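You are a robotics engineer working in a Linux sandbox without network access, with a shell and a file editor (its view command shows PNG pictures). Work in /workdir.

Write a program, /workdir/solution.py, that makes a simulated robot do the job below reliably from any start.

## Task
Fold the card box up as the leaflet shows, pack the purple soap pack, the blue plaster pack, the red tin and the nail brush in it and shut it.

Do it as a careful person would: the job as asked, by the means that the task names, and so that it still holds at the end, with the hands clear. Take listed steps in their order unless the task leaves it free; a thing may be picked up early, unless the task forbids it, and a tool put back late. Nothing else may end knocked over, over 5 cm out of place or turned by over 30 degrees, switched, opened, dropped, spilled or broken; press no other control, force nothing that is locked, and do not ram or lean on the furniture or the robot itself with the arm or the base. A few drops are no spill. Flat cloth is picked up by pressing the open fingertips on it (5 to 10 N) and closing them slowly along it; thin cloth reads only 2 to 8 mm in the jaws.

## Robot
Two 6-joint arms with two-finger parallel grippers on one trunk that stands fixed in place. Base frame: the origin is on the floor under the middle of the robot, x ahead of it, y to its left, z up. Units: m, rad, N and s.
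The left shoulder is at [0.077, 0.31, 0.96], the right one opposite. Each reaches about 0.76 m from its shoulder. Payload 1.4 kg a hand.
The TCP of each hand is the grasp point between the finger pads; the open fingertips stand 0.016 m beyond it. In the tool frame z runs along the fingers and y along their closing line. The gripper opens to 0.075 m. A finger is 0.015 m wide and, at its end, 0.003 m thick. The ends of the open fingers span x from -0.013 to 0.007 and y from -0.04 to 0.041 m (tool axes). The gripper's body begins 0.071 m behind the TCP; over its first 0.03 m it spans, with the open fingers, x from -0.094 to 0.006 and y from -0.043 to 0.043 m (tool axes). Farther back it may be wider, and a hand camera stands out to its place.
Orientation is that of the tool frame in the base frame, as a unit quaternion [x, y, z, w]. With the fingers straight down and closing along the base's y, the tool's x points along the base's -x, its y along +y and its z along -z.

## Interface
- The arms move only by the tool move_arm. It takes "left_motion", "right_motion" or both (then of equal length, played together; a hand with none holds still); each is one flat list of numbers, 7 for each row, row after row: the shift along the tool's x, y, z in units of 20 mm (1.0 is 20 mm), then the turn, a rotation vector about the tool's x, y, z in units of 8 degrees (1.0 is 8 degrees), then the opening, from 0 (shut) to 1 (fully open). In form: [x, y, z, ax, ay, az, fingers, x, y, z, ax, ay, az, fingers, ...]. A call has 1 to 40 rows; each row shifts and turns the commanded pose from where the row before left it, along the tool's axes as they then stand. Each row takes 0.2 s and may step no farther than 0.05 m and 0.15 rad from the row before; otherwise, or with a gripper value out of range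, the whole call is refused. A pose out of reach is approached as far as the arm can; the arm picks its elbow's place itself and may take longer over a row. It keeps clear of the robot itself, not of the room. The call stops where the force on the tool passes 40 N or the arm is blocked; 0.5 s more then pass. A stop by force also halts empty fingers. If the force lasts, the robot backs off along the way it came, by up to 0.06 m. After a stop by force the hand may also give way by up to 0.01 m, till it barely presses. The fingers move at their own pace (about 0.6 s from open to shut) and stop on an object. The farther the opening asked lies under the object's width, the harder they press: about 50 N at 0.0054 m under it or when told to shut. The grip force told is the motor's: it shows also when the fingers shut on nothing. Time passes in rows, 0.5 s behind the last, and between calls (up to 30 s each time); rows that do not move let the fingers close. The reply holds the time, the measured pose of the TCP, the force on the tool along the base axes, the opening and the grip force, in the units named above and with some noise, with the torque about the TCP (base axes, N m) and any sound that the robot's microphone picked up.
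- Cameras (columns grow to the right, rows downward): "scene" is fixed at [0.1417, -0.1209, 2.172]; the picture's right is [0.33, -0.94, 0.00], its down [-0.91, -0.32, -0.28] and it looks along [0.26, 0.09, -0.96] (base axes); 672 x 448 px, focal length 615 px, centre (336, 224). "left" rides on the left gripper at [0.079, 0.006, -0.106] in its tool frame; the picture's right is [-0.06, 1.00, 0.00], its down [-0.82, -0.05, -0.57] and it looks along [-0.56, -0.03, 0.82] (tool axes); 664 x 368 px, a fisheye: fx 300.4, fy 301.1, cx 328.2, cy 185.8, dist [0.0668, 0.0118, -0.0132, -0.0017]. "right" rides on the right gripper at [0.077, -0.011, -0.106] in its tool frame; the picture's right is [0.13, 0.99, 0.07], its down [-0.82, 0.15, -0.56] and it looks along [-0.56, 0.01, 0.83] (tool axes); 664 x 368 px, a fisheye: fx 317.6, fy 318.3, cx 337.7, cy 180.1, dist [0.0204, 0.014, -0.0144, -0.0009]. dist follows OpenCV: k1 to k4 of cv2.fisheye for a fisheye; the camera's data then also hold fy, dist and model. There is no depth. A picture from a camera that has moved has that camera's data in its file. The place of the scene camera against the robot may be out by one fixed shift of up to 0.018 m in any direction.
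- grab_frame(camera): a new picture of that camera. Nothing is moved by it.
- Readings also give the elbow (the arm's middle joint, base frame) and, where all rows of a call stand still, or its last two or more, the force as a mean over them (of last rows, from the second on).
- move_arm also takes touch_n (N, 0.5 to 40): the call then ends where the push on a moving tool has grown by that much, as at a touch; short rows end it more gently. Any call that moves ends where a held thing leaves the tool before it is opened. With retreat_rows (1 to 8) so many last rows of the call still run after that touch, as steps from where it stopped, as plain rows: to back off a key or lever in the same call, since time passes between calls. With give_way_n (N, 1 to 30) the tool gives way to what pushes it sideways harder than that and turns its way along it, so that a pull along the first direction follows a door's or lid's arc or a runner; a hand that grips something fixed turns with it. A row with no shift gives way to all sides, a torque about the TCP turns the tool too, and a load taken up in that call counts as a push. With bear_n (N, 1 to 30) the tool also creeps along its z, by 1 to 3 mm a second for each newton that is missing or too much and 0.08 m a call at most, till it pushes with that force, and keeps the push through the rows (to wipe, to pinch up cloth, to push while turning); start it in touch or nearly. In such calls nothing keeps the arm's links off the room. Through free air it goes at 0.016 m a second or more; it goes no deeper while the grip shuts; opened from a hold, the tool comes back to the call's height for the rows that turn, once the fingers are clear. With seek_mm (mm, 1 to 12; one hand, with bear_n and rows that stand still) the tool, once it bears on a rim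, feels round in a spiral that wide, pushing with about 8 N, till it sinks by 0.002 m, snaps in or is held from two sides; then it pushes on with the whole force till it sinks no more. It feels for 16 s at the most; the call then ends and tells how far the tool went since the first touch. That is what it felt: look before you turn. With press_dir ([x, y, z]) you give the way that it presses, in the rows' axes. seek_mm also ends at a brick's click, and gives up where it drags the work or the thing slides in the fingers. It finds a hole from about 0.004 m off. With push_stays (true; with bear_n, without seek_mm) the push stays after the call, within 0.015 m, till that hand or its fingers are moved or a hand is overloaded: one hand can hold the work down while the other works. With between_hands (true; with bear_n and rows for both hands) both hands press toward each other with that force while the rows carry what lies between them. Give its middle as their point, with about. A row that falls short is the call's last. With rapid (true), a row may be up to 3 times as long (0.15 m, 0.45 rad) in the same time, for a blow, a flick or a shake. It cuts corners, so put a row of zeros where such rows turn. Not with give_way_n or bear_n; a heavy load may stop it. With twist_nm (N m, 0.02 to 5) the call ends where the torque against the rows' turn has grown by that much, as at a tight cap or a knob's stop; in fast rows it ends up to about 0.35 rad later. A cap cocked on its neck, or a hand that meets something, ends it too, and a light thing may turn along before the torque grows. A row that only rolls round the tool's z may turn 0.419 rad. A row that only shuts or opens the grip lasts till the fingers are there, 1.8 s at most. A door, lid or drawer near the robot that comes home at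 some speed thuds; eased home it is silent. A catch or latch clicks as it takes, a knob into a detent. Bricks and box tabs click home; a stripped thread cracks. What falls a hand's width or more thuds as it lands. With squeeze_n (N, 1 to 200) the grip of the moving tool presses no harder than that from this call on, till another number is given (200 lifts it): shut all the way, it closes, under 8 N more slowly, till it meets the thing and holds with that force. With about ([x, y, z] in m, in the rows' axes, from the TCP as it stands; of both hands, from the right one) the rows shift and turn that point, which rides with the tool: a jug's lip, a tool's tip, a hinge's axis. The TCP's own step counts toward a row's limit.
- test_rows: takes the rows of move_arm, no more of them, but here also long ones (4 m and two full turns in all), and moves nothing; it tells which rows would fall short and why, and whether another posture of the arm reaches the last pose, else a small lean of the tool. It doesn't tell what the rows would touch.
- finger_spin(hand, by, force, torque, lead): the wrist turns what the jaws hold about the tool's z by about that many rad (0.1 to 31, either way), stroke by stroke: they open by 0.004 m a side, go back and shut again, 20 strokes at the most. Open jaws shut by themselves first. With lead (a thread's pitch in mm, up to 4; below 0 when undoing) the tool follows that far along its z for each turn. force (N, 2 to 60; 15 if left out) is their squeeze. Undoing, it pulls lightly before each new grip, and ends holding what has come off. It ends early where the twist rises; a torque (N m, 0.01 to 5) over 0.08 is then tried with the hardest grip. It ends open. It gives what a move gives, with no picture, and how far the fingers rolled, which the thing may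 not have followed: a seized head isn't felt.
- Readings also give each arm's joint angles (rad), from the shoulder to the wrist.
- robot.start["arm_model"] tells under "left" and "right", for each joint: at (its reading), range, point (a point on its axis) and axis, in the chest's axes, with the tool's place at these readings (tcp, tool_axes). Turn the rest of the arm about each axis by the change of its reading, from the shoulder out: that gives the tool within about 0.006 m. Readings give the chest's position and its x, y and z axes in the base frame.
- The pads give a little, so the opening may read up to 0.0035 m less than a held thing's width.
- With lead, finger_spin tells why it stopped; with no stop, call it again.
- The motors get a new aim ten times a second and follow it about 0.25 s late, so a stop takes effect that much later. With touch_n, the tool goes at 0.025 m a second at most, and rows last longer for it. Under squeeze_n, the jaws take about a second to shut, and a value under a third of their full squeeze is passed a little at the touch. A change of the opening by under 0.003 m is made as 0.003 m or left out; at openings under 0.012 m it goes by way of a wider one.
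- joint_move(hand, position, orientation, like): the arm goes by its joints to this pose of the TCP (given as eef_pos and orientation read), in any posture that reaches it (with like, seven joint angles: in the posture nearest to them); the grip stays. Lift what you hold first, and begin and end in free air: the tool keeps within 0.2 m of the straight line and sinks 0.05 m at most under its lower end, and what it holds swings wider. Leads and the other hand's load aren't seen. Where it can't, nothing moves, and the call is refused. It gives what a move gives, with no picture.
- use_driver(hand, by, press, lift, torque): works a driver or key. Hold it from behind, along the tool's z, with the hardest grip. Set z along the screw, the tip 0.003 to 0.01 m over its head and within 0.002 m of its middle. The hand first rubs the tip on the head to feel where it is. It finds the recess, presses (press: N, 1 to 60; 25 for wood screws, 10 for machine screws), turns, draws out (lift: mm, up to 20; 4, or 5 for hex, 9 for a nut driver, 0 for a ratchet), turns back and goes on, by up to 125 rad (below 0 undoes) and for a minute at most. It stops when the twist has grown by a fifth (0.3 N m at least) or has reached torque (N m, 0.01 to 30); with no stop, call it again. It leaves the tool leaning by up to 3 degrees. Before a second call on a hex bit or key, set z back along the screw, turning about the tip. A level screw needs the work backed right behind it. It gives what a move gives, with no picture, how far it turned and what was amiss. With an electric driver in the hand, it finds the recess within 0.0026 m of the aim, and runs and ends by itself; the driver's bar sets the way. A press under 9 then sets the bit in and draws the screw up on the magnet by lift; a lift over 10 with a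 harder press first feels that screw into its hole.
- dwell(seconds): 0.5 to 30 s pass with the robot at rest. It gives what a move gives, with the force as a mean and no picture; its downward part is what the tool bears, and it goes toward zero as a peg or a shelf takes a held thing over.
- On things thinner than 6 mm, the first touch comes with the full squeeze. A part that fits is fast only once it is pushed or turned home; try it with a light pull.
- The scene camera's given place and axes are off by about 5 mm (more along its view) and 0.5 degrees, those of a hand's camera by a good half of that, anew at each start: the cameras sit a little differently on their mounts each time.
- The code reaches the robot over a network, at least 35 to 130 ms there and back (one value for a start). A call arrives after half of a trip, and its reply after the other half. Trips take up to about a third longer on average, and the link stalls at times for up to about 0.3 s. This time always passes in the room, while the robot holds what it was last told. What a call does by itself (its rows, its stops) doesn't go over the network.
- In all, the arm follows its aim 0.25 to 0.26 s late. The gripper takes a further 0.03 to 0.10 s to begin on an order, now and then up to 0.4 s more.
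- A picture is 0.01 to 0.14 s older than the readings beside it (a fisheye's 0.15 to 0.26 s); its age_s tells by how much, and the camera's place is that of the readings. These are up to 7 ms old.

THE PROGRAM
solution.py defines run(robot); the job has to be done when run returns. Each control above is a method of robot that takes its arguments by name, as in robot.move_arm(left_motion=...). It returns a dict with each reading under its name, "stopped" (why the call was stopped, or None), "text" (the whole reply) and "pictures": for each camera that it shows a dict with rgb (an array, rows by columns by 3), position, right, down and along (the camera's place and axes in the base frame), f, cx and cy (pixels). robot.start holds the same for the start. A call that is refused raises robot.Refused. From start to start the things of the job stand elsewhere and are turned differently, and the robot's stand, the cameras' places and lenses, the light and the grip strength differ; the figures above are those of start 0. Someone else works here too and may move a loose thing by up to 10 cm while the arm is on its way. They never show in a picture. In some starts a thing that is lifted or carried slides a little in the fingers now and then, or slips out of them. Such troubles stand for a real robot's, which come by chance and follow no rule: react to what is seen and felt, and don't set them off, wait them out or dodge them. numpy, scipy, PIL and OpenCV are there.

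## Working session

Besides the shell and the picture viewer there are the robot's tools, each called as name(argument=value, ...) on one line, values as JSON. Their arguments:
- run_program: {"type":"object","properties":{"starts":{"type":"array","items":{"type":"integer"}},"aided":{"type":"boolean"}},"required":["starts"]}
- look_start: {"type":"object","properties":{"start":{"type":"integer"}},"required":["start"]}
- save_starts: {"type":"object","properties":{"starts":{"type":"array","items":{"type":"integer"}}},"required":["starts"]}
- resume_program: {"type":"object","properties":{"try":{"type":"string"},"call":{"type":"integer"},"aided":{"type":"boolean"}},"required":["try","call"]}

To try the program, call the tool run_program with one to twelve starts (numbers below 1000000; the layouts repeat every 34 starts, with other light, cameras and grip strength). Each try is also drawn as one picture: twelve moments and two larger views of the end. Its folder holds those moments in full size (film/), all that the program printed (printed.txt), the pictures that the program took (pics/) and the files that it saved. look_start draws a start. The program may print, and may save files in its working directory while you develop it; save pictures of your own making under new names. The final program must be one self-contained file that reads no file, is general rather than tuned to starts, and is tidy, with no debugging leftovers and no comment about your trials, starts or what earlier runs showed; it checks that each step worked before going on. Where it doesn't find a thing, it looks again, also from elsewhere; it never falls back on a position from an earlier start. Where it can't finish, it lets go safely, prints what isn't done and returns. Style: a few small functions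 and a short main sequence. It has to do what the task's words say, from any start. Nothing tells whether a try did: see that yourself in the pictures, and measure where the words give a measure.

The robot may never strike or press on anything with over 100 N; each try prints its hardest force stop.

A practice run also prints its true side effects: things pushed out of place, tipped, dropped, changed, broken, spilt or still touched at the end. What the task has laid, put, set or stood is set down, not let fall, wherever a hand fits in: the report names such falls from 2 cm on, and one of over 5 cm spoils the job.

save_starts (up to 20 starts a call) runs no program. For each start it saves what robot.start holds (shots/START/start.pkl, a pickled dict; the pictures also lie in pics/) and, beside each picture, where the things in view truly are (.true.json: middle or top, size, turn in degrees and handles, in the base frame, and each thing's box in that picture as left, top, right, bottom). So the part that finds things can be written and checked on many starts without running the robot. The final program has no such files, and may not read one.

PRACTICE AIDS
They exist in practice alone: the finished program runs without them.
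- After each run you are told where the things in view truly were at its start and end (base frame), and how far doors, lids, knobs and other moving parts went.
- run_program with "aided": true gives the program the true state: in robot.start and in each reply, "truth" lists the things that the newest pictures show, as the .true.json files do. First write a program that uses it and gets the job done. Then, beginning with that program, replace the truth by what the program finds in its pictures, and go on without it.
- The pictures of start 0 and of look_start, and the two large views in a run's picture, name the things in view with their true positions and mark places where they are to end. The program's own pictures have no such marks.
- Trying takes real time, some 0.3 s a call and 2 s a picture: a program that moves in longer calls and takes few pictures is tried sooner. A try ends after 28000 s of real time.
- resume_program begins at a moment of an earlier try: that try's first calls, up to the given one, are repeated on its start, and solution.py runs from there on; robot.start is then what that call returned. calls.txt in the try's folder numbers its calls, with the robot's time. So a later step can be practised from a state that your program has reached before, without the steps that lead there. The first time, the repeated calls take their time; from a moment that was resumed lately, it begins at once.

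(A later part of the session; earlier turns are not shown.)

```bash
ps aux | grep dry.py | head -4 | awk '{print $10,$12,$13,$14}'; sleep 100; cut -c1-300 /tmp/dry.txt
```

```text
0:00 -P2 -n2 python3
1:46 dry.py 32 33
0:00 dry.py  































                             ^^^^^^^^^^^^^^^^^^^^^^^^^^^^^^^^^^^^^^^^^^^^^^^^^^^^^^^^
                             ^^^^^^^^^^^^^^^^^^^^^^^^^^^^^^^^^^^^^^^^^^^^^^^^^^^^^^^^
                             ^^^^^^^^^^^^^^^^^^^^^^^^^^^^^^^^^^^^^^^^^^^^^^^^^^^^^^^^
                             ^^^^^^^^^^^^^^^^^^^^^^^^^^^^^^^^^^^^^^^^^^^^^^^^^^^^^^^^
                             ^^^^^^^^^^^^^^^^^^^^^^^^^^^^^^^^^^^^^^^^^^^^^^^^^^^^^^^^
                             ^^^^^^^^^^^^^^^^^^^^^^^^^^^^^^^^^^^^^^^^^^^^^^^^^^^^^^^^
                             ^^^^^^^^^^^^^^^^^^^^^^^^^^^^^^^^^^^^^^^^^^^^^^^^^^^^^^^^
                             ^^^^^^^^^^^^^^^^^^^^^^^^^^^^^^^^^^^^^^^^^^^^^^^^^^^^^^^^
                             ^^^^^^^^^^^^^^^^^^^^^^^^^^^^^^^^^^^^^^^^^^^^^^^^^^^^^^^^
                             ^^^^^^^^^^^^^^^^^^^^^^^^^^^^^^^^^^^^^^^^^^^^^^^^^^^^^^^^
                             ^^^^^^^^^^^^^^^^^^^^^^^^^^^^^^^^^^^^^^^^^^^^^^^^^^^^^^^^
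                             ^^^^^^^^^^^^^^^^^^^^^^^^^^^^^^^^^^^^^^^^^^^^^^^^^^^^^^^^
                             ^^^^^^^^^^^^^^^^^^^^^^^^^^^^^^^^^^^^^^^^^^^^^^^^^^^^^^^^
                             ^^^^^^^^^^^^^^^^^^^^^^^^^^^^^^^^^^^^^^^^^^^^^^^^^^^^^^^^
                             ^^^^^^^^^^^^^^^^^^^^^^^^^^^^^^^^^^^^^^^^^^^^^^^^^^^^^^^^
                             ^^^^^^^^^^^^^^^^^^^^^^^^^^^^^^^^^^^^^^^^^^^^^^^^^^^^^^^^
                             ^^^^^^^^^^^^^^^^^^^^^^^^^^^^^^^^^^^^^^^^^^^^^^^^^^^^^^^^
                             ^^^^^^^^^^^^^^^^^^^^^^^^^^^^^^^^^^^^^^^^^^^^^^^^^^^^^^^^
                             ^^^^^^^^^^^^^^^^^^^^^^^^^^^^^^^^^^^^^^^^^^^^^^^^^^^^^^^^
                             ^^^^^^^^^^^^^^^^^^^^^^^^^^^^^^^^^^^^^^^^^^^^^^^^^^^^^^^^
                             ^^^^^^^^^^^^^^^^^^^^^^^^^^^^^^^^^^^^^^^^^^^^^^^^^^^^^^^^
                             ^^^^^^^^^^^^^^^^^^^^^^^^^^^^^^^^^^^^^^^^^^^^^^^^^^^^^^^^
                             ^^^^^^^^^^^^^^^^^^^^^^^^^^^^^^^^^^^^^^^^^^^^^^^^^^^^^^^^
                             ^^^^^^^^^^^^^^^^^^^^^^^^^^^^^^^^^^^^^^^^^^^^^^^^^^^^^^^^
                             ^^^^^^^^^^^^^^^^^^^^^^^^^^^^^^^^^^^^^^^^^^^^^^^^^^^^^^^^
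                             ^^^^^^^^^^^^^^^^^^^^^^^^^^^^^^^^^^^^^^^^^^^^^^^^^^^^^^^^
                             ^^^^^^^^^^^^^^^^^^^^^^^^^^^^^^^^^^^^^^^^^^^^^^^^^^^^^^^^
                             ^^^^^^^^^^^^^^^^^^^^^^^^^^^^^^^^^^^^^^^^^^^^^^^^^^^^^^^^
                             ^^^^^^^^^^^^^^^^^^^^^^^^^^^^^^^^^^^^^^^^^^^^^^^^^^^^^^^^
                             ^^^^^^^^^^^^^^^^^^^^^^^^^^^^^^^^^^^^^^^^^^^^^^^^^^^^^^^^
                             ^^^^^^^^^^^^^^^^^^^^^^^^^^^^^^^^^^^^^^^^^^^^^^^^^^^^^^^^
                             may_slide=may_slide and self.most == mosts[-1], **needs)
                             may_slide=may_slide and self.most == mosts[-1], **needs)
                             may_slide=may_slide and self.most == mosts[-1], **needs)
                             may_slide=may_slide and self.most == mosts[-1], **needs)
                             may_slide=may_slide and self.most == mosts[-1], **needs)
                             may_slide=may_slide and self.most == mosts[-1], **needs)
                             may_slide=may_slide and self.most == mosts[-1], **needs)
                             may_slide=may_slide and self.most == mosts[-1], **needs)
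                             may_slide=may_slide and self.most == mosts[-1], **needs)
                             may_slide=may_slide and self.most == mosts[-1], **needs)
                             may_slide=may_slide and self.most == mosts[-1], **needs)
                             may_slide=may_slide and self.most == mosts[-1], **needs)
                             may_slide=may_slide and self.most == mosts[-1], **needs)
                             may_slide=may_slide and self.most == mosts[-1], **needs)
                             may_slide=may_slide and self.most == mosts[-1], **needs)
                             may_slide=may_slide and self.most == mosts[-1], **needs)
                             may_slide=may_slide and self.most == mosts[-1], **needs)
                             may_slide=may_slide and self.most == mosts[-1], **needs)
                             may_slide=may_slide and self.most == mosts[-1], **needs)
                             may_slide=may_slide and self.most == mosts[-1], **needs)
                             may_slide=may_slide and self.most == mosts[-1], **needs)
                             may_slide=may_slide and self.most == mosts[-1], **needs)
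                             may_slide=may_slide and self.most == mosts[-1], **needs)
                             may_slide=may_slide and self.most == mosts[-1], **needs)
                             may_slide=may_slide and self.most == mosts[-1], **needs)
                             may_slide=may_slide and self.most == mosts[-1], **needs)
                             may_slide=may_slide and self.most == mosts[-1], **needs)
                             may_slide=may_slide and self.most == mosts[-1], **needs)
                             may_slide=may_slide and self.most == mosts[-1], **needs)
                             may_slide=may_slide and self.most == mosts[-1], **needs)
                             may_slide=may_slide and self.most == mosts[-1], **needs)
                ~~~~~~~~~~~~^^^^^^^^^^^^^^^^^^^^^^^^^^^^^^^^^^^^^^^^^^^^^^^^^^^^^^^^^^^^^^^^^^^^^^^^^^^^^^^^^^^^^^^^^^^^^^^^^^^^^^
                ~~~~~~~~~~~~^^^^^^^^^^^^^^^^^^^^^^^^^^^^^^^^^^^^^^^^^^^^^^^^^^^^^^^^^^^^^^^^^^^^^^^^^^^^^^^^^^^^^^^^^^^^^^^^^^^^^^
                ~~~~~~~~~~~~^^^^^^^^^^^^^^^^^^^^^^^^^^^^^^^^^^^^^^^^^^^^^^^^^^^^^^^^^^^^^^^^^^^^^^^^^^^^^^^^^^^^^^^^^^^^^^^^^^^^^^
                ~~~~~~~~~~~~^^^^^^^^^^^^^^^^^^^^^^^^^^^^^^^^^^^^^^^^^^^^^^^^^^^^^^^^^^^^^^^^^^^^^^^^^^^^^^^^^^^^^^^^^^^^^^^^^^^^^^
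                ~~~~~~~~~~~~^^^^^^^^^^^^^^^^^^^^^^^^^^^^^^^^^^^^^^^^^^^^^^^^^^^^^^^^^^^^^^^^^^^^^^^^^^^^^^^^^^^^^^^^^^^^^^^^^^^^^^
                ~~~~~~~~~~~~^^^^^^^^^^^^^^^^^^^^^^^^^^^^^^^^^^^^^^^^^^^^^^^^^^^^^^^^^^^^^^^^^^^^^^^^^^^^^^^^^^^^^^^^^^^^^^^^^^^^^^
                ~~~~~~~~~~~~^^^^^^^^^^^^^^^^^^^^^^^^^^^^^^^^^^^^^^^^^^^^^^^^^^^^^^^^^^^^^^^^^^^^^^^^^^^^^^^^^^^^^^^^^^^^^^^^^^^^^^
                ~~~~~~~~~~~~^^^^^^^^^^^^^^^^^^^^^^^^^^^^^^^^^^^^^^^^^^^^^^^^^^^^^^^^^^^^^^^^^^^^^^^^^^^^^^^^^^^^^^^^^^^^^^^^^^^^^^
                ~~~~~~~~~~~~^^^^^^^^^^^^^^^^^^^^^^^^^^^^^^^^^^^^^^^^^^^^^^^^^^^^^^^^^^^^^^^^^^^^^^^^^^^^^^^^^^^^^^^^^^^^^^^^^^^^^^
                ~~~~~~~~~~~~^^^^^^^^^^^^^^^^^^^^^^^^^^^^^^^^^^^^^^^^^^^^^^^^^^^^^^^^^^^^^^^^^^^^^^^^^^^^^^^^^^^^^^^^^^^^^^^^^^^^^^
                ~~~~~~~~~~~~^^^^^^^^^^^^^^^^^^^^^^^^^^^^^^^^^^^^^^^^^^^^^^^^^^^^^^^^^^^^^^^^^^^^^^^^^^^^^^^^^^^^^^^^^^^^^^^^^^^^^^
                ~~~~~~~~~~~~^^^^^^^^^^^^^^^^^^^^^^^^^^^^^^^^^^^^^^^^^^^^^^^^^^^^^^^^^^^^^^^^^^^^^^^^^^^^^^^^^^^^^^^^^^^^^^^^^^^^^^
                ~~~~~~~~~~~~^^^^^^^^^^^^^^^^^^^^^^^^^^^^^^^^^^^^^^^^^^^^^^^^^^^^^^^^^^^^^^^^^^^^^^^^^^^^^^^^^^^^^^^^^^^^^^^^^^^^^^
                ~~~~~~~~~~~~^^^^^^^^^^^^^^^^^^^^^^^^^^^^^^^^^^^^^^^^^^^^^^^^^^^^^^^^^^^^^^^^^^^^^^^^^^^^^^^^^^^^^^^^^^^^^^^^^^^^^^
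                ~~~~~~~~~~~~^^^^^^^^^^^^^^^^^^^^^^^^^^^^^^^^^^^^^^^^^^^^^^^^^^^^^^^^^^^^^^^^^^^^^^^^^^^^^^^^^^^^^^^^^^^^^^^^^^^^^^
                ~~~~~~~~~~~~^^^^^^^^^^^^^^^^^^^^^^^^^^^^^^^^^^^^^^^^^^^^^^^^^^^^^^^^^^^^^^^^^^^^^^^^^^^^^^^^^^^^^^^^^^^^^^^^^^^^^^
                ~~~~~~~~~~~~^^^^^^^^^^^^^^^^^^^^^^^^^^^^^^^^^^^^^^^^^^^^^^^^^^^^^^^^^^^^^^^^^^^^^^^^^^^^^^^^^^^^^^^^^^^^^^^^^^^^^^
                ~~~~~~~~~~~~^^^^^^^^^^^^^^^^^^^^^^^^^^^^^^^^^^^^^^^^^^^^^^^^^^^^^^^^^^^^^^^^^^^^^^^^^^^^^^^^^^^^^^^^^^^^^^^^^^^^^^
                ~~~~~~~~~~~~^^^^^^^^^^^^^^^^^^^^^^^^^^^^^^^^^^^^^^^^^^^^^^^^^^^^^^^^^^^^^^^^^^^^^^^^^^^^^^^^^^^^^^^^^^^^^^^^^^^^^^
                ~~~~~~~~~~~~^^^^^^^^^^^^^^^^^^^^^^^^^^^^^^^^^^^^^^^^^^^^^^^^^^^^^^^^^^^^^^^^^^^^^^^^^^^^^^^^^^^^^^^^^^^^^^^^^^^^^^
                ~~~~~~~~~~~~^^^^^^^^^^^^^^^^^^^^^^^^^^^^^^^^^^^^^^^^^^^^^^^^^^^^^^^^^^^^^^^^^^^^^^^^^^^^^^^^^^^^^^^^^^^^^^^^^^^^^^
                ~~~~~~~~~~~~^^^^^^^^^^^^^^^^^^^^^^^^^^^^^^^^^^^^^^^^^^^^^^^^^^^^^^^^^^^^^^^^^^^^^^^^^^^^^^^^^^^^^^^^^^^^^^^^^^^^^^
                ~~~~~~~~~~~~^^^^^^^^^^^^^^^^^^^^^^^^^^^^^^^^^^^^^^^^^^^^^^^^^^^^^^^^^^^^^^^^^^^^^^^^^^^^^^^^^^^^^^^^^^^^^^^^^^^^^^
                ~~~~~~~~~~~~^^^^^^^^^^^^^^^^^^^^^^^^^^^^^^^^^^^^^^^^^^^^^^^^^^^^^^^^^^^^^^^^^^^^^^^^^^^^^^^^^^^^^^^^^^^^^^^^^^^^^^
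                ~~~~~~~~~~~~^^^^^^^^^^^^^^^^^^^^^^^^^^^^^^^^^^^^^^^^^^^^^^^^^^^^^^^^^^^^^^^^^^^^^^^^^^^^^^^^^^^^^^^^^^^^^^^^^^^^^^
                ~~~~~~~~~~~~^^^^^^^^^^^^^^^^^^^^^^^^^^^^^^^^^^^^^^^^^^^^^^^^^^^^^^^^^^^^^^^^^^^^^^^^^^^^^^^^^^^^^^^^^^^^^^^^^^^^^^
                ~~~~~~~~~~~~^^^^^^^^^^^^^^^^^^^^^^^^^^^^^^^^^^^^^^^^^^^^^^^^^^^^^^^^^^^^^^^^^^^^^^^^^^^^^^^^^^^^^^^^^^^^^^^^^^^^^^
                ~~~~~~~~~~~~^^^^^^^^^^^^^^^^^^^^^^^^^^^^^^^^^^^^^^^^^^^^^^^^^^^^^^^^^^^^^^^^^^^^^^^^^^^^^^^^^^^^^^^^^^^^^^^^^^^^^^
                ~~~~~~~~~~~~^^^^^^^^^^^^^^^^^^^^^^^^^^^^^^^^^^^^^^^^^^^^^^^^^^^^^^^^^^^^^^^^^^^^^^^^^^^^^^^^^^^^^^^^^^^^^^^^^^^^^^
                ~~~~~~~~~~~~^^^^^^^^^^^^^^^^^^^^^^^^^^^^^^^^^^^^^^^^^^^^^^^^^^^^^^^^^^^^^^^^^^^^^^^^^^^^^^^^^^^^^^^^^^^^^^^^^^^^^^
                ~~~~~~~~~~~~^^^^^^^^^^^^^^^^^^^^^^^^^^^^^^^^^^^^^^^^^^^^^^^^^^^^^^^^^^^^^^^^^^^^^^^^^^^^^^^^^^^^^^^^^^^^^^^^^^^^^^
0 15s [fold_ s->420,150/-166] (soap) [tip_o s+>520,60/154] [fold_ e-->420,60/170] [flatt s+>480,60/162] [tip_o back>420,60/178] CRASH twist w+  self.plan = bench.choose(options, way, [{}] + self.states, lambda name, along, slant, flip: abs(slant) / 15 + abs(along) / 50,
TypeError: Bench.choose() got an unexpected keyword argument 'ahead'
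TypeError: Bench.choose() got an unexpected keyword argument 'ahead'
TypeError: Bench.choose() got an unexpected keyword argument 'ahead'
TypeError: Bench.choose() got an unexpected keyword argument 'ahead'
TypeError: Bench.choose() got an unexpected keyword argument 'ahead'
TypeError: Bench.choose() got an unexpected keyword argument 'ahead'
TypeError: Bench.choose() got an unexpected keyword argument 'ahead'
TypeError: Bench.choose() got an unexpected keyword argument 'ahead'
TypeError: Bench.choose() got an unexpected keyword argument 'ahead'
TypeError: Bench.choose() got an unexpected keyword argument 'ahead'
TypeError: Bench.choose() got an unexpected keyword argument 'ahead'
TypeError: Bench.choose() got an unexpected keyword argument 'ahead'
TypeError: Bench.choose() got an unexpected keyword argument 'ahead'
TypeError: Bench.choose() got an unexpected keyword argument 'ahead'
TypeError: Bench.choose() got an unexpected keyword argument 'ahead'
TypeError: Bench.choose() got an unexpected keyword argument 'ahead'
TypeError: Bench.choose() got an unexpected keyword argument 'ahead'
TypeError: Bench.choose() got an unexpected keyword argument 'ahead'
TypeError: Bench.choose() got an unexpected keyword argument 'ahead'
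TypeError: Bench.choose() got an unexpected keyword argument 'ahead'
TypeError: Bench.choose() got an unexpected keyword argument 'ahead'
TypeError: Bench.choose() got an unexpected keyword argument 'ahead'
TypeError: Bench.choose() got an unexpected keyword argument 'ahead'
TypeError: Bench.choose() got an unexpected keyword argument 'ahead'
TypeError: Bench.choose() got an unexpected keyword argument 'ahead'
TypeError: Bench.choose() got an unexpected keyword argument 'ahead'
TypeError: Bench.choose() got an unexpected keyword argument 'ahead'
TypeError: Bench.choose() got an unexpected keyword argument 'ahead'
TypeError: Bench.choose() got an unexpected keyword argument 'ahead'
TypeError: Bench.choose() got an unexpected keyword argument 'ahead'
TypeError: Bench.choose() got an unexpected keyword argument 'ahead'
1 69s (soap) [fold_ s+>400,-90/-6] [tip_o s->460,-60/-14] CRASH twist w+  self.plan = bench.choose(options, way, [{}] + self.states, lambda name, along, slant, flip: abs(slant) / 15 + abs(along) / 50,
2 83s [fold_ s+>360,-60/2] [tip_o s->460,30/10] (soap) (nail) !room fold_ e-- -6 -6 49 CRASH twist w+  self.plan = bench.choose(options, way, [{}] + self.states, lambda name, along, slant, flip: abs(slant) / 15 + abs(along) / 50,
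3 32s (nail) [fold_ s+>400,-90/-6] [tip_o s->460,-60/-14] (plas) CRASH twist w+  self.plan = bench.choose(options, way, [{}] + self.states, lambda name, along, slant, flip: abs(slant) / 15 + abs(along) / 50,
4 67s (soap) [fold_ s+>360,-60/2] (tin) [tip_o s->420,-120/26] [roll_ inner>420,-60/10] (nail) CRASH twist w+  self.plan = bench.choose(options, way, [{}] + self.states, lambda name, along, slant, flip: abs(slant) / 15 + abs(along) / 50,
5 64s [fold_ s->380,90/178] (soap) (plas) [tip_o s+>460,0/170] CRASH twist w+  self.plan = bench.choose(options, way, [{}] + self.states, lambda name, along, slant, flip: abs(slant) / 15 + abs(along) / 50,
6 74s (soap) [fold_ s+>400,-90/-6] (plas) [tip_o s->460,-60/-14] (tin) CRASH twist w+  self.plan = bench.choose(options, way, [{}] + self.states, lambda name, along, slant, flip: abs(slant) / 15 + abs(along) / 50,
7 46s (nail) [fold_ s+>380,-90/2] (soap) [tip_o s->500,-30/26] [roll_ inner>420,-60/10] [tip_o back>420,-60/2] CRASH twist w+  self.plan = bench.choose(options, way, [{}] + self.states, lambda name, along, slant, flip: abs(slant) / 15 + abs(along) / 50,
8 16s [fold_ s->400,30/-142] (plas) [tip_o s+>500,30/154] [roll_ inner>440,60/170] [tip_o back>420,60/178] CRASH twist w+  self.plan = bench.choose(options, way, [{}] + self.states, lambda name, along, slant, flip: abs(slant) / 15 + abs(along) / 50,
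9 41s (tin) (nail) [fold_ s+>400,-90/-6] (soap) [tip_o s->460,-60/-14] CRASH twist w+  self.plan = bench.choose(options, way, [{}] + self.states, lambda name, along, slant, flip: abs(slant) / 15 + abs(along) / 50,
10 69s (nail) [fold_ s+>400,-90/-6] [tip_o s->460,-60/-14] (plas) CRASH twist w+  self.plan = bench.choose(options, way, [{}] + self.states, lambda name, along, slant, flip: abs(slant) / 15 + abs(along) / 50,
11 54s (soap) [tip_o s->480,0/26] (nail) [roll_ inner>420,-60/10] (tin) CRASH twist w+  self.plan = bench.choose(options, way, [{}] + self.states, lambda name, along, slant, flip: abs(slant) / 15 + abs(along) / 50,
12 21s [fold_ s+>400,-90/-6] (soap) [tip_o s->480,-30/2] CRASH twist w+  self.plan = bench.choose(options, way, [{}] + self.states, lambda name, along, slant, flip: abs(slant) / 15 + abs(along) / 50,
13 54s (tin) [tip_o s->420,-120/26] [roll_ inner>420,-60/10] CRASH twist w+  self.plan = bench.choose(options, way, [{}] + self.states, lambda name, along, slant, flip: abs(slant) / 15 + abs(along) / 50,
14 91s (soap) [fold_ s+>360,-60/2] [tip_o s->480,0/26] [roll_ inner>420,-60/10] CRASH twist w+  self.plan = bench.choose(options, way, [{}] + self.states, lambda name, along, slant, flip: abs(slant) / 15 + abs(along) / 50,
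15 55s [fold_ s->400,90/-174] (soap) [tip_o s+>440,30/-166] [tip_o front>420,60/170] (tin) [tip_o back>420,60/178] CRASH twist w+  self.plan = bench.choose(options, way, [{}] + self.states, lambda name, along, slant, flip: abs(slant) / 15 + abs(along) / 50,
16 73s (soap) [fold_ s+>380,-90/2] [tip_o s->480,-30/2] (tin) !room fold_ e-+ -11 -11 49 CRASH twist w+  self.plan = bench.choose(options, way, [{}] + self.states, lambda name, along, slant, flip: abs(slant) / 15 + abs(along) / 50,
17 42s [fold_ s+>380,-90/2] (plas) [tip_o s->420,-120/26] [roll_ inner>420,-60/10] CRASH twist w+  self.plan = bench.choose(options, way, [{}] + self.states, lambda name, along, slant, flip: abs(slant) / 15 + abs(along) / 50,
18 23s (soap) (nail) [fold_ s+>400,-90/-6] [tip_o s->480,-30/2] (plas) CRASH twist w+  self.plan = bench.choose(options, way, [{}] + self.states, lambda name, along, slant, flip: abs(slant) / 15 + abs(along) / 50,
19 71s (tin) (nail) [tip_o s->380,-180/18] [roll_ inner>420,-60/10] (plas) [tip_o back>420,-60/2] CRASH twist w+  self.plan = bench.choose(options, way, [{}] + self.states, lambda name, along, slant, flip: abs(slant) / 15 + abs(along) / 50,
20 54s [tip_o s->420,-120/26] [roll_ inner>420,-60/10] CRASH twist w+  self.plan = bench.choose(options, way, [{}] + self.states, lambda name, along, slant, flip: abs(slant) / 15 + abs(along) / 50,
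21 7s (tin) [roll_ inner>420,-60/10] (plas) (nail) CRASH twist w+  self.plan = bench.choose(options, way, [{}] + self.states, lambda name, along, slant, flip: abs(slant) / 15 + abs(along) / 50,
22 83s [fold_ s+>400,-90/-6] (plas) [tip_o s->460,-60/-14] CRASH twist w+  self.plan = bench.choose(options, way, [{}] + self.states, lambda name, along, slant, flip: abs(slant) / 15 + abs(along) / 50,
23 50s [tip_o s->460,-60/-14] (nail) CRASH twist w+  self.plan = bench.choose(options, way, [{}] + self.states, lambda name, along, slant, flip: abs(slant) / 15 + abs(along) / 50,
24 0s (plas) FAIL fold_ s+ ['h', '_as', 'set_aside', 'set_down'] no hand can carry the nail brush
25 73s (tin) (nail) [fold_ s+>380,-90/2] [tip_o s->480,-30/2] CRASH twist w+  self.plan = bench.choose(options, way, [{}] + self.states, lambda name, along, slant, flip: abs(slant) / 15 + abs(along) / 50,
26 71s (nail) [tip_o s->480,-30/2] (plas) !room fold_ e-+ -10 -10 49 CRASH twist w+  self.plan = bench.choose(options, way, [{}] + self.states, lambda name, along, slant, flip: abs(slant) / 15 + abs(along) / 50,
27 48s (plas) [fold_ s->380,90/178] (soap) [tip_o s+>420,120/154] [roll_ inner>420,60/170] CRASH twist w+  self.plan = bench.choose(options, way, [{}] + self.states, lambda name, along, slant, flip: abs(slant) / 15 + abs(along) / 50,
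28 78s (soap) [fold_ s+>400,-90/-6] [tip_o s->480,-30/2] FAIL tip_o s- ['set_down', 'move', 'move', 'together'] out of the left hand's reach
29 15s [fold_ s+>400,-90/-6] (plas) [tip_o s->500,-30/26] [roll_ inner>420,-60/10] [tip_o back>420,-60/2] CRASH twist w+  self.plan = bench.choose(options, way, [{}] + self.states, lambda name, along, slant, flip: abs(slant) / 15 + abs(along) / 50,
30 50s (nail) [fold_ s+>400,-90/-6] [tip_o s->420,-120/26] [roll_ inner>420,-60/10] CRASH twist w+  self.plan = bench.choose(options, way, [{}] + self.states, lambda name, along, slant, flip: abs(slant) / 15 + abs(along) / 50,
31 29s [fold_ s+>380,-90/2] [tip_o s->500,-30/26] FAIL tip_o s- ['set_down', 'move', 'move', 'together'] out of the left hand's reach
32 44s (soap) (plas) [fold_ s+>400,-90/-6] [tip_o s->460,-60/-14] (tin) CRASH twist w+  self.plan = bench.choose(options, way, [{}] + self.states, lambda name, along, slant, flip: abs(slant) / 15 + abs(along) / 50,
33 70s (tin) (nail) [fold_ s+>380,-90/2] [tip_o s->500,-30/26] (soap) [roll_ inner>420,-60/10] [tip_o back>420,-60/2] CRASH twist w+  self.plan = bench.choose(options, way, [{}] + self.states, lambda name, along, slant, flip: abs(slant) / 15 + abs(along) / 50,
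```

```bash
cd /workdir/dev; wc -l src/*; cat src/10_kin.py src/20_card.py src/30_arm.py
```

```text
  139 src/10_kin.py
   84 src/20_card.py
  190 src/30_arm.py
  191 src/40_sight.py
   81 src/45_items.py
   50 src/47_table.py
  193 src/60_bench.py
  104 src/65_survey.py
  125 src/70_handle.py
  243 src/72_fold.py
  108 src/75_pack.py
   73 src/78_shut.py
   72 src/79_main.py
 1653 total
from collections import namedtuple
from contextlib import suppress
from itertools import product

import cv2
import numpy as np
from scipy.ndimage import gaussian_filter
from scipy.optimize import least_squares
from scipy.spatial.transform import Rotation


class Trouble(Exception):
    """A step went wrong."""


# ---------------------------------------------------------------- poses (mm, degrees; single or stacked)

X, Y, Z = np.eye(3)
DOWN = np.diag([-1.0, 1.0, -1.0, 1.0])


def sin(degrees):
    return np.sin(np.radians(degrees))


def cos(degrees):
    return np.cos(np.radians(degrees))


def atan(y, x):
    return np.degrees(np.arctan2(y, x))


def length(v):
    return np.linalg.norm(v, axis=-1)


def unit(v):
    return v / (length(v)[..., None] + 1e-12)


def shift(x=0.0, y=0.0, z=0.0):
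    out = np.tile(np.eye(4), np.broadcast(x, y, z).shape + (1, 1))
    out[..., 0, 3], out[..., 1, 3], out[..., 2, 3] = x, y, z
    return out


def turn(axis, degrees):
    cross, angle = np.zeros((4, 4)), np.asarray(degrees, float)[..., None, None]
    cross[[2, 0, 1], [1, 2, 0]] = axis
    cross = cross - cross.T
    return np.eye(4) + sin(angle) * cross + (1 - cos(angle)) * (cross @ cross)


def turn_of(frame):
    return Rotation.from_matrix(frame[:3, :3]).as_rotvec(degrees=True)


def nudge(move, twist):
    return shift(*move) @ turn(unit(twist), length(twist))


def inverse(frame):
    return np.linalg.inv(frame)


def carry(frame, points):
    """Points given in a frame, in that frame's parent."""
    points = np.asarray(points, float)
    origin = frame[..., :3, 3] if points.ndim == 1 else frame[..., None, :3, 3]
    return points @ np.swapaxes(frame[..., :3, :3], -1, -2) + origin


def blend(a, b, share):
    step = inverse(a) @ b
    return a @ nudge(share * step[:3, 3], share * turn_of(step))


def between(a, b, count=5):
    return np.array([blend(a, b, share) for share in np.linspace(0, 1, count)])


# ---------------------------------------------------------------- arm geometry

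SIDE = {"left": 1, "right": -1}
LINKS = [((0, 0, 0), Z), ((20, 0, 0), Y), ((0, 0, 264), Y), ((245, 0, 60), Y), ((0, 0, -74), X), ((0, 0, 0), Z)]
LOW = np.array([-148.0, -88, -88, -178, -88, -118])
HIGH = np.array([148.0, 118, 85, -1, 88, 118])
TIP = shift(z=16)  # the fingertips' frame in the tool frame
FLANGE = shift(-44, 0, -166.3) @ DOWN @ TIP
LENS = (82, 0, -124)  # about where the hand's camera is
JAW = 75.0
BULK = np.array(  # the arm as balls (link, centre, radius); the last three are the fingers
    [(6, x, y, -100, 15) for x in (-82, -44, -6) for y in (-32, 32)]
    + [(6, -44, 0, -135, 31), (6, 45, 0, -131, 12), (6, 88, 0, -133, 24), (6, -50, 0, -65, 12)]
    + [(4, 0, 0, -5, 34), (3, 69, 0, -76, 36), (3, 52, 0, -38, 32), (3, 5, 0, 0, 50)]
    + [(2, x, 0, 60, 39) for x in (200, 150, 100, 50)]
    + [(6, -18, 0, -65, 26), (6, -15, 0, -38, 18), (6, -6, 0, -18, 12)],
    float,
)
RADIUS = BULK[:, 4]


def joints_of(reply, side):
    q, s = np.degrees(reply[side + "_joint angles"]), SIDE[side]
    return np.array([-s * q[0], q[1], q[3] - 90, q[4] - 90, s * (q[5] - 90), s * q[6]])


def tip_of(reply, side):
    twist = Rotation.from_quat(reply[side + "_orientation"]).as_rotvec(degrees=True)
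    return nudge(1000 * np.array(reply[side + "_eef_pos"]), twist) @ TIP


def shoulder(side):
    return np.array([60.0, 300 * SIDE[side], 960])


def link_frames(side, joints):
    """The frames of the six joints and, last, of the fingertips."""
    frame, out = shift(*shoulder(side)), []
    for k, (offset, axis) in enumerate(LINKS):
        frame = frame @ shift(*offset) @ turn(axis, joints[..., k])
        out.append(frame)
    return out + [frame @ FLANGE]


def solve_joints(side, tips):
    """Joint angles for fingertip poses; the arm is stretched toward those out of reach."""
    flange = tips @ inverse(FLANGE)
    x, y, z = np.moveaxis(flange[..., :3, 3] - shoulder(side), -1, 0)
    m = turn(Z, -atan(y, x)) @ flange
    pitch = atan(m[..., 0, 2], m[..., 2, 2])
    out, up = np.hypot(x, y) - 20 + 74 * sin(pitch), z + 74 * cos(pitch)
    span, upper, fore = np.hypot(out, up), 264, np.hypot(245, 60)
    bend = np.degrees(np.arccos(np.clip((span**2 - upper**2 - fore**2) / (2 * upper * fore), -1, 1)))
    lift = atan(out, up) - atan(fore * sin(bend), upper + fore * cos(bend))
    elbow = bend - atan(245, 60)
    sway, roll = -atan(m[..., 1, 2], length(m[..., 1, :2])), atan(m[..., 1, 0], m[..., 1, 1])
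    return np.stack([atan(y, x), lift, elbow, pitch - lift - elbow, sway, roll], axis=-1)


# ---------------------------------------------------------------- the blank
# Its frame: origin in the middle of the bottom, in the card's mid-plane, y toward the lid.

HALF = 1.5  # half the card's thickness
SIDES, WINGS = [("side", 1), ("side", -1)], [("wing", 1), ("wing", -1)]
EARS = [("ear", s, end) for end in (1, -1) for s in (1, -1)]


def mirrored(half):
    return half + [(-x, y) for x, y in half[::-1]]


def cut_pattern():
    """Each panel's parent, a point on its crease, its direction from there and its outline."""
    tabbed = [(37, -187.5), (38, -190.3), (69, -190.3), (70, -187.5), (91, -187.5), (93.5, -139.4)]
    cut = {
        "bottom": (None, (0, 0), X, mirrored([(96.6, -81.6), (96.6, 81.6)])),
        "front": ("bottom", (0, -81.6), -Y, mirrored([(97.8, -132.7), (97.8, -81.6)])),
        "rim": ("front", (0, -132.7), -Y, mirrored([(93.5, -139.4), (93.5, -132.7)])),
        "inner": ("rim", (0, -139.4), -Y, mirrored(tabbed)),
        "back": ("bottom", (0, 81.6), Y, mirrored([(97.8, 81.6), (97.8, 132.5)])),
        "lid": ("back", (0, 132.5), Y, mirrored([(93, 132.5), (93, 285.6)])),
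        "flap": ("lid", (0, 285.6), Y, mirrored([(87.3, 285.6), (75.7, 328.4)])),
    }
    side = np.array([(96.6, -78.3), (147.2, -78.3), (147.2, 78.3), (96.6, 78.3)])
    ear = np.array([(99.5, 78.3), (145.3, 78.3), (145.3, 118.3), (134.8, 137.3), (99.5, 137.3)])
    wing = np.array([(92, 140), (103, 143), (113, 151), (125, 167), (134.9, 186.5), (134.9, 262.8), (92, 279)])
    for s in (1, -1):
        cut["side", s] = ("bottom", (96.6 * s, 0), s * X, side * (s, 1))
        cut["wing", s] = ("lid", (92 * s, 225), s * X, wing * (s, 1))
        for end in (1, -1):
            cut["ear", s, end] = (("side", s), (96.6 * s, 78.3 * end), end * Y, ear * (s, end))
    return cut


CUT = cut_pattern()
PARENT = {name: part[0] for name, part in CUT.items()}
FLAT = dict.fromkeys([*PARENT, "tilt"], 0.0)
# A crease's frame has x into its panel and z off the card's inner face.
CREASE = {name: shift(*at) @ turn(Z, atan(out[1], out[0])) for name, (_, at, out, _) in CUT.items()}
HINGE = {name: inverse(CREASE[parent]) @ CREASE[name] for name, parent in PARENT.items() if parent}
OUTLINE = {name: carry(inverse(CREASE[name]), np.pad(part[3], ((0, 0), (0, 1)))) for name, part in CUT.items()}
DEPTH = {name: outline[:, 0].max() for name, outline in OUTLINE.items()} | {"inner": 48.1}
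GRID = {name: np.array([(x, y, 0) for x, y in product(*(np.linspace(a, b, int(b - a) // 20 + 2) for a, b in zip(o.min(0), o.max(0)[:2])))])
        for name, o in OUTLINE.items()}


def rolled(name, angle):
    """The pose of the bottom when it is rolled up about this crease."""
    return CREASE[name] @ turn(Y, angle) @ inverse(CREASE[name])


def panel_frames(place, angles):
    """Each panel's frame, for a blank at this place folded by these angles. The bottom may lean on the lid by "tilt" or be held "tipped"."""
    frames = {"bottom": place @ angles.get("tipped", rolled("back", angles.get("tilt", 0)))}
    for name, bend in zip(HINGE, turn(-Y, [angles.get(name, 0) for name in HINGE])):
        frames[name] = frames[PARENT[name]] @ HINGE[name] @ bend
    return frames


def card_points(frames):
    """Points all over these panels."""
    return np.concatenate([carry(frame, GRID[name]) for name, frame in frames.items()])


def card_distance(points, frames):
    """How far each point is from the nearest of these panels."""
    gap = np.full(points.shape[:-1], np.inf)
    for name, frame in frames.items():
        local = carry(inverse(frame), points)
        gap = np.minimum(gap, length(local - np.clip(local, OUTLINE[name].min(0), OUTLINE[name].max(0))))
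    return gap - HALF


def springs_to(angle):
    """Where a crease comes to rest after it was bent this far."""
    return 0.635 * angle - 14


def strain(name, angle, rest):
    """The moment (N mm) that holds a crease at this angle."""
    return 0.72 * np.ptp(OUTLINE[name][:, 1]) * np.clip((angle - rest) / (0.5 * rest + 18), -1, 1)


# ---------------------------------------------------------------- moving an arm

STIFFNESS = np.radians([80, 80, 80, 10, 10, 10])  # N m a degree
FRICTION = np.array([0.2, 0.18, 0.77, 0.63, 0.63, 0.5])  # degrees that a joint trails its aim
PLAY = np.array([0.17, 0.07, 0.04, 0.04, 0.05, 0.05])  # degrees that a link trails its motor
FLEX = np.array([0.05, 0.05, 0.05, 0.37, 0.37, 0.37])  # degrees a N m
SAG = np.array([0, 1.4, 0.8, 3.7, 5.7, 0])  # degrees for each metre that a joint holds the hand out


def step(tip, jaw, force=(0, 0, 0), lever=0.0, at=None):
    """A point of a path; the force is exerted at that point, or that far from the middle along the closing line."""
    return tip, jaw, np.r_[force, np.cross(lever * tip[:3, 1] if at is None else at - tip[:3, 3], force) / 1000]


class Arm:
    """One arm. Its soft joints are aimed ahead by their friction and by the load that is wanted."""

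    def __init__(self, robot, side):
        self.robot, self.side, self.other, self.adrift = robot, side, None, True
        self.zero, self.base, self.mount = np.zeros(6), np.eye(4), np.eye(4)  # errors of the readings, the stand and the camera's place
        self.restart(robot.start)
        self.jaw = self.width

    def correct(self, errors):
        self.zero, self.mount = errors[:6], nudge(errors[12:15], errors[15:])
        self.base = nudge(shoulder(self.side) + errors[6:9], errors[9:12]) @ shift(*-shoulder(self.side))

    def read(self, reply):
        self.reply, self.motors, self.width = reply, joints_of(reply, self.side), 1000 * reply[self.side + "_width"]
        self.joints = self.motors + self.slack(self.motors)

    def restart(self, reply):
        self.lead, self.load = np.zeros(6), np.zeros(6)
        self.read(reply)
        self.aim, self.goal = tip_of(reply, self.side), self.joints

    def tip(self, joints):
        return self.base @ link_frames(self.side, joints + self.zero)[-1]

    @property
    def pose(self):
        return self.tip(self.joints)

    @property
    def target(self):
        return self.tip(self.goal)

    def camera(self, view):
        return self.tip(view.joints) @ view.mount @ self.mount

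    def solve(self, tips):
        joints = solve_joints(self.side, inverse(self.base) @ tips) - self.zero
        return joints, np.minimum(np.minimum(joints - LOW, HIGH - joints).min(-1), (joints[..., 2] + 64) / 2)

    def balls(self, joints):
        frames = link_frames(self.side, joints + self.zero)
        return carry(self.base, np.stack([carry(frames[int(b[0])], b[1:4]) for b in BULK], axis=-2))

    def sees(self, joints, points):
        """The share of these points that the hand's camera has in sight past the fingers."""
        x, y, z = np.moveaxis(carry(inverse(self.tip(joints)), points) - LENS, -1, 0)
        return ((abs(atan(-x, z) - 26) < 17) & (atan(abs(y), np.hypot(x, z)) < 50)).mean(-1)

    def levers(self, joints, at=(0, 0, 0)):
        """The joints' torques for each unit of force and moment at this point of the hand."""
        *frames, tip = link_frames(self.side, joints)
        axes = np.array([frame[:3, :3] @ axis for frame, (_, axis) in zip(frames, LINKS)])
        return np.c_[np.cross(axes, carry(tip, at) - np.array(frames)[:, :3, 3]) / 1000, axes]

    def slack(self, joints):
        """How far the links stand off their motors: by their weight, by the play in the gears and by the load."""
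        sag = SAG * self.levers(joints, (-44, 0, -112))[:, 2]
        return -sag - PLAY * np.clip(self.lead / FRICTION, -1, 1) - FLEX * (self.levers(joints) @ self.load)

    def drag(self, joints):
        """The shoulder's friction grows with the weight that it holds out."""
        frames = link_frames(self.side, joints)
        reach = [length((frames[k][:3, 3] - shoulder(self.side))[:2]) - 20 for k in (2, 3, 4, 6)]
        return FRICTION + np.eye(6)[1] * abs(np.dot(reach, (1.2, 0.48, 1.2, 0.34))) / 1000

    def aim_for(self, tip, load):
        joints = self.solve(tip)[0]
        drag = self.drag(joints)
        self.lead = np.clip(self.lead + 10 * (joints - self.goal), np.minimum(-drag, self.lead), np.maximum(drag, self.lead))
        self.goal, self.load = joints, load
        aim = joints - self.slack(joints) + self.lead + self.levers(joints) @ load / STIFFNESS
        return link_frames(self.side, np.clip(aim, LOW, HIGH))[-1]

    def note(self, reply):
        cut_short = reply["stopped"] or "out of reach" in reply["text"]
        for arm in (self, self.other):
            (arm.restart if cut_short else arm.read)(reply)
            arm.adrift |= bool(cut_short)
        if cut_short:
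            raise Trouble(reply["stopped"] or f"the {self.side} hand fell short")

    def regain(self):
        """Make the commanded pose known again, after a call that was cut short."""
        tool = self.aim @ inverse(TIP)
        self.note(self.robot.joint_move(hand=self.side, position=(tool[:3, 3] / 1000).tolist(),
                                        orientation=Rotation.from_matrix(tool[:3, :3]).as_quat().tolist(),
                                        like=self.reply[self.side + "_joint angles"]))
        self.adrift = False

    def send(self, aims, **options):
        play({self: aims}, **options)

    def move(self, *path, **options):
        together({self: path}, **options)

    def grip(self, jaw, squeeze=200):
        self.send([(self.aim, jaw)] * 3, squeeze_n=squeeze)

    def release(self, back=40, jaw=30):
        self.move(step(self.target, jaw), step(self.target @ shift(z=-back), jaw), pace=8)

    def lift(self, height=70):
        self.move(step(self.pose, self.jaw), step(shift(z=height) @ self.pose, self.jaw), pace=14)

    def settle(self, within=1.5):
        """Work off what the joints still lack."""
        for _ in range(4):
            if length((self.pose - self.target)[:3, 3]) < within:
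                return
            lack, drag = self.goal - self.joints, self.drag(self.goal)
            lead = np.where(np.sign(lack) * self.lead > drag / 2, self.lead + lack, 0.75 * np.sign(lack) * drag)
            self.lead = np.clip(np.where(abs(lack) < 0.08, self.lead, lead), -2 * drag, 2 * drag)
            self.send([(self.aim_for(self.target, self.load), self.jaw)] * 2)

    def insist(self, direction, within=2, tries=8):
        """Push harder in this direction till the fingertips get there."""
        for _ in range(tries):
            lack = (self.target - self.pose)[:3, 3] @ direction
            if lack < within:
                return
            self.move((self.target, self.jaw, self.load + np.r_[direction * min(0.2 * lack + 0.3, 1.5), 0, 0, 0]))

    def push(self):
        """The force that the fingertips exert, from how far the joints trail."""
        weight = 1 / (self.drag(self.joints) * STIFFNESS)
        torque = (solve_joints(self.side, self.aim) - self.motors - self.lead) * STIFFNESS
        return np.linalg.lstsq(self.levers(self.joints)[:, :3] * weight[:, None], torque * weight, rcond=None)[0]

    def stance(self, points, lean=0, sway=0, roll=0):
        """Fingers down at these points, leaning back toward the shoulder and sideways, and rolled."""
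        x, y, z = np.moveaxis(np.asarray(points, float), -1, 0)
        bearing = atan(y - shoulder(self.side)[1], x - shoulder(self.side)[0])
        return shift(x, y, z) @ turn(Z, bearing) @ turn(-Y, lean) @ turn(X, sway) @ turn(Z, roll) @ DOWN


def play(aims, **options):
    """Play equally long lists of (aim, jaw), one for each arm that moves, as rows."""
    rows, first = {arm: [] for arm in aims}, next(iter(aims))
    for point in zip(*aims.values()):
        ways = [TIP @ inverse(arm.aim) @ aim @ inverse(TIP) for arm, (aim, _) in zip(aims, point)]
        count = int(max(max(length(way[:3, 3]) / 45, length(turn_of(way)) / 8) for way in ways)) + 1
        for arm, way, (aim, jaw) in zip(aims, ways, point):
            marks = between(np.eye(4), way, count + 1)
            for part in inverse(marks[:-1]) @ marks[1:]:
                rows[arm].append([*part[:3, 3] / 20, *turn_of(part) / 8, np.clip(jaw / JAW, 0, 1)])
            arm.aim, arm.jaw = aim, jaw
    for k in range(0, len(rows[first]), 40):
        reply = first.robot.move_arm(**{arm.side + "_motion": np.ravel(rows[arm][k:k + 40]).tolist() for arm in aims}, **options)
        if "left the tool" in (reply["stopped"] or ""):  # also said when card gives way in the jaws: go on
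            for arm in (first, first.other):
                arm.aim = tip_of(reply, arm.side)
            near = np.argmin([length((aim - first.aim)[:3].ravel() * np.tile((50, 50, 50, 1), 3)) for aim, _ in aims[first]])
            if first.other not in aims:
                first.other.send([(first.other.aim_for(first.other.target, first.other.load), first.other.jaw)])
            return play({arm: rest[near:] for arm, rest in aims.items()}, **options)
        first.note(reply)


def together(paths, pace=25, **options):
    """The arms go through their steps in straight lines and in time with each other, pace mm a row."""
    fine = {arm: [(arm.target, arm.jaw, arm.load)] for arm in paths}
    for steps in zip(*paths.values()):
        count = 0
        for way, (tip, jaw, _) in zip(fine.values(), steps):
            gap = inverse(way[-1][0]) @ tip
            count = max(count, length(gap[:3, 3]) / pace, abs(jaw - way[-1][1]) / pace, length(turn_of(gap)) / min(6, pace))
        for way, (tip, jaw, load) in zip(fine.values(), steps):
            tip0, jaw0, load0 = way[-1]
            way += [(blend(tip0, tip, k), jaw0 + k * (jaw - jaw0), load0 + k * (load - load0)) for k in np.linspace(0, 1, int(count) + 2)[1:]]
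    for arm, way in fine.items():
        if arm.solve(np.array([tip for tip, _, _ in way[1:]]))[1].min() < -5.5:
            raise Trouble(f"out of the {arm.side} hand's reach")
    play({arm: [(arm.aim_for(tip, load), jaw) for tip, jaw, load in way[1:] + way[-1:]] for arm, way in fine.items()}, **options)
```

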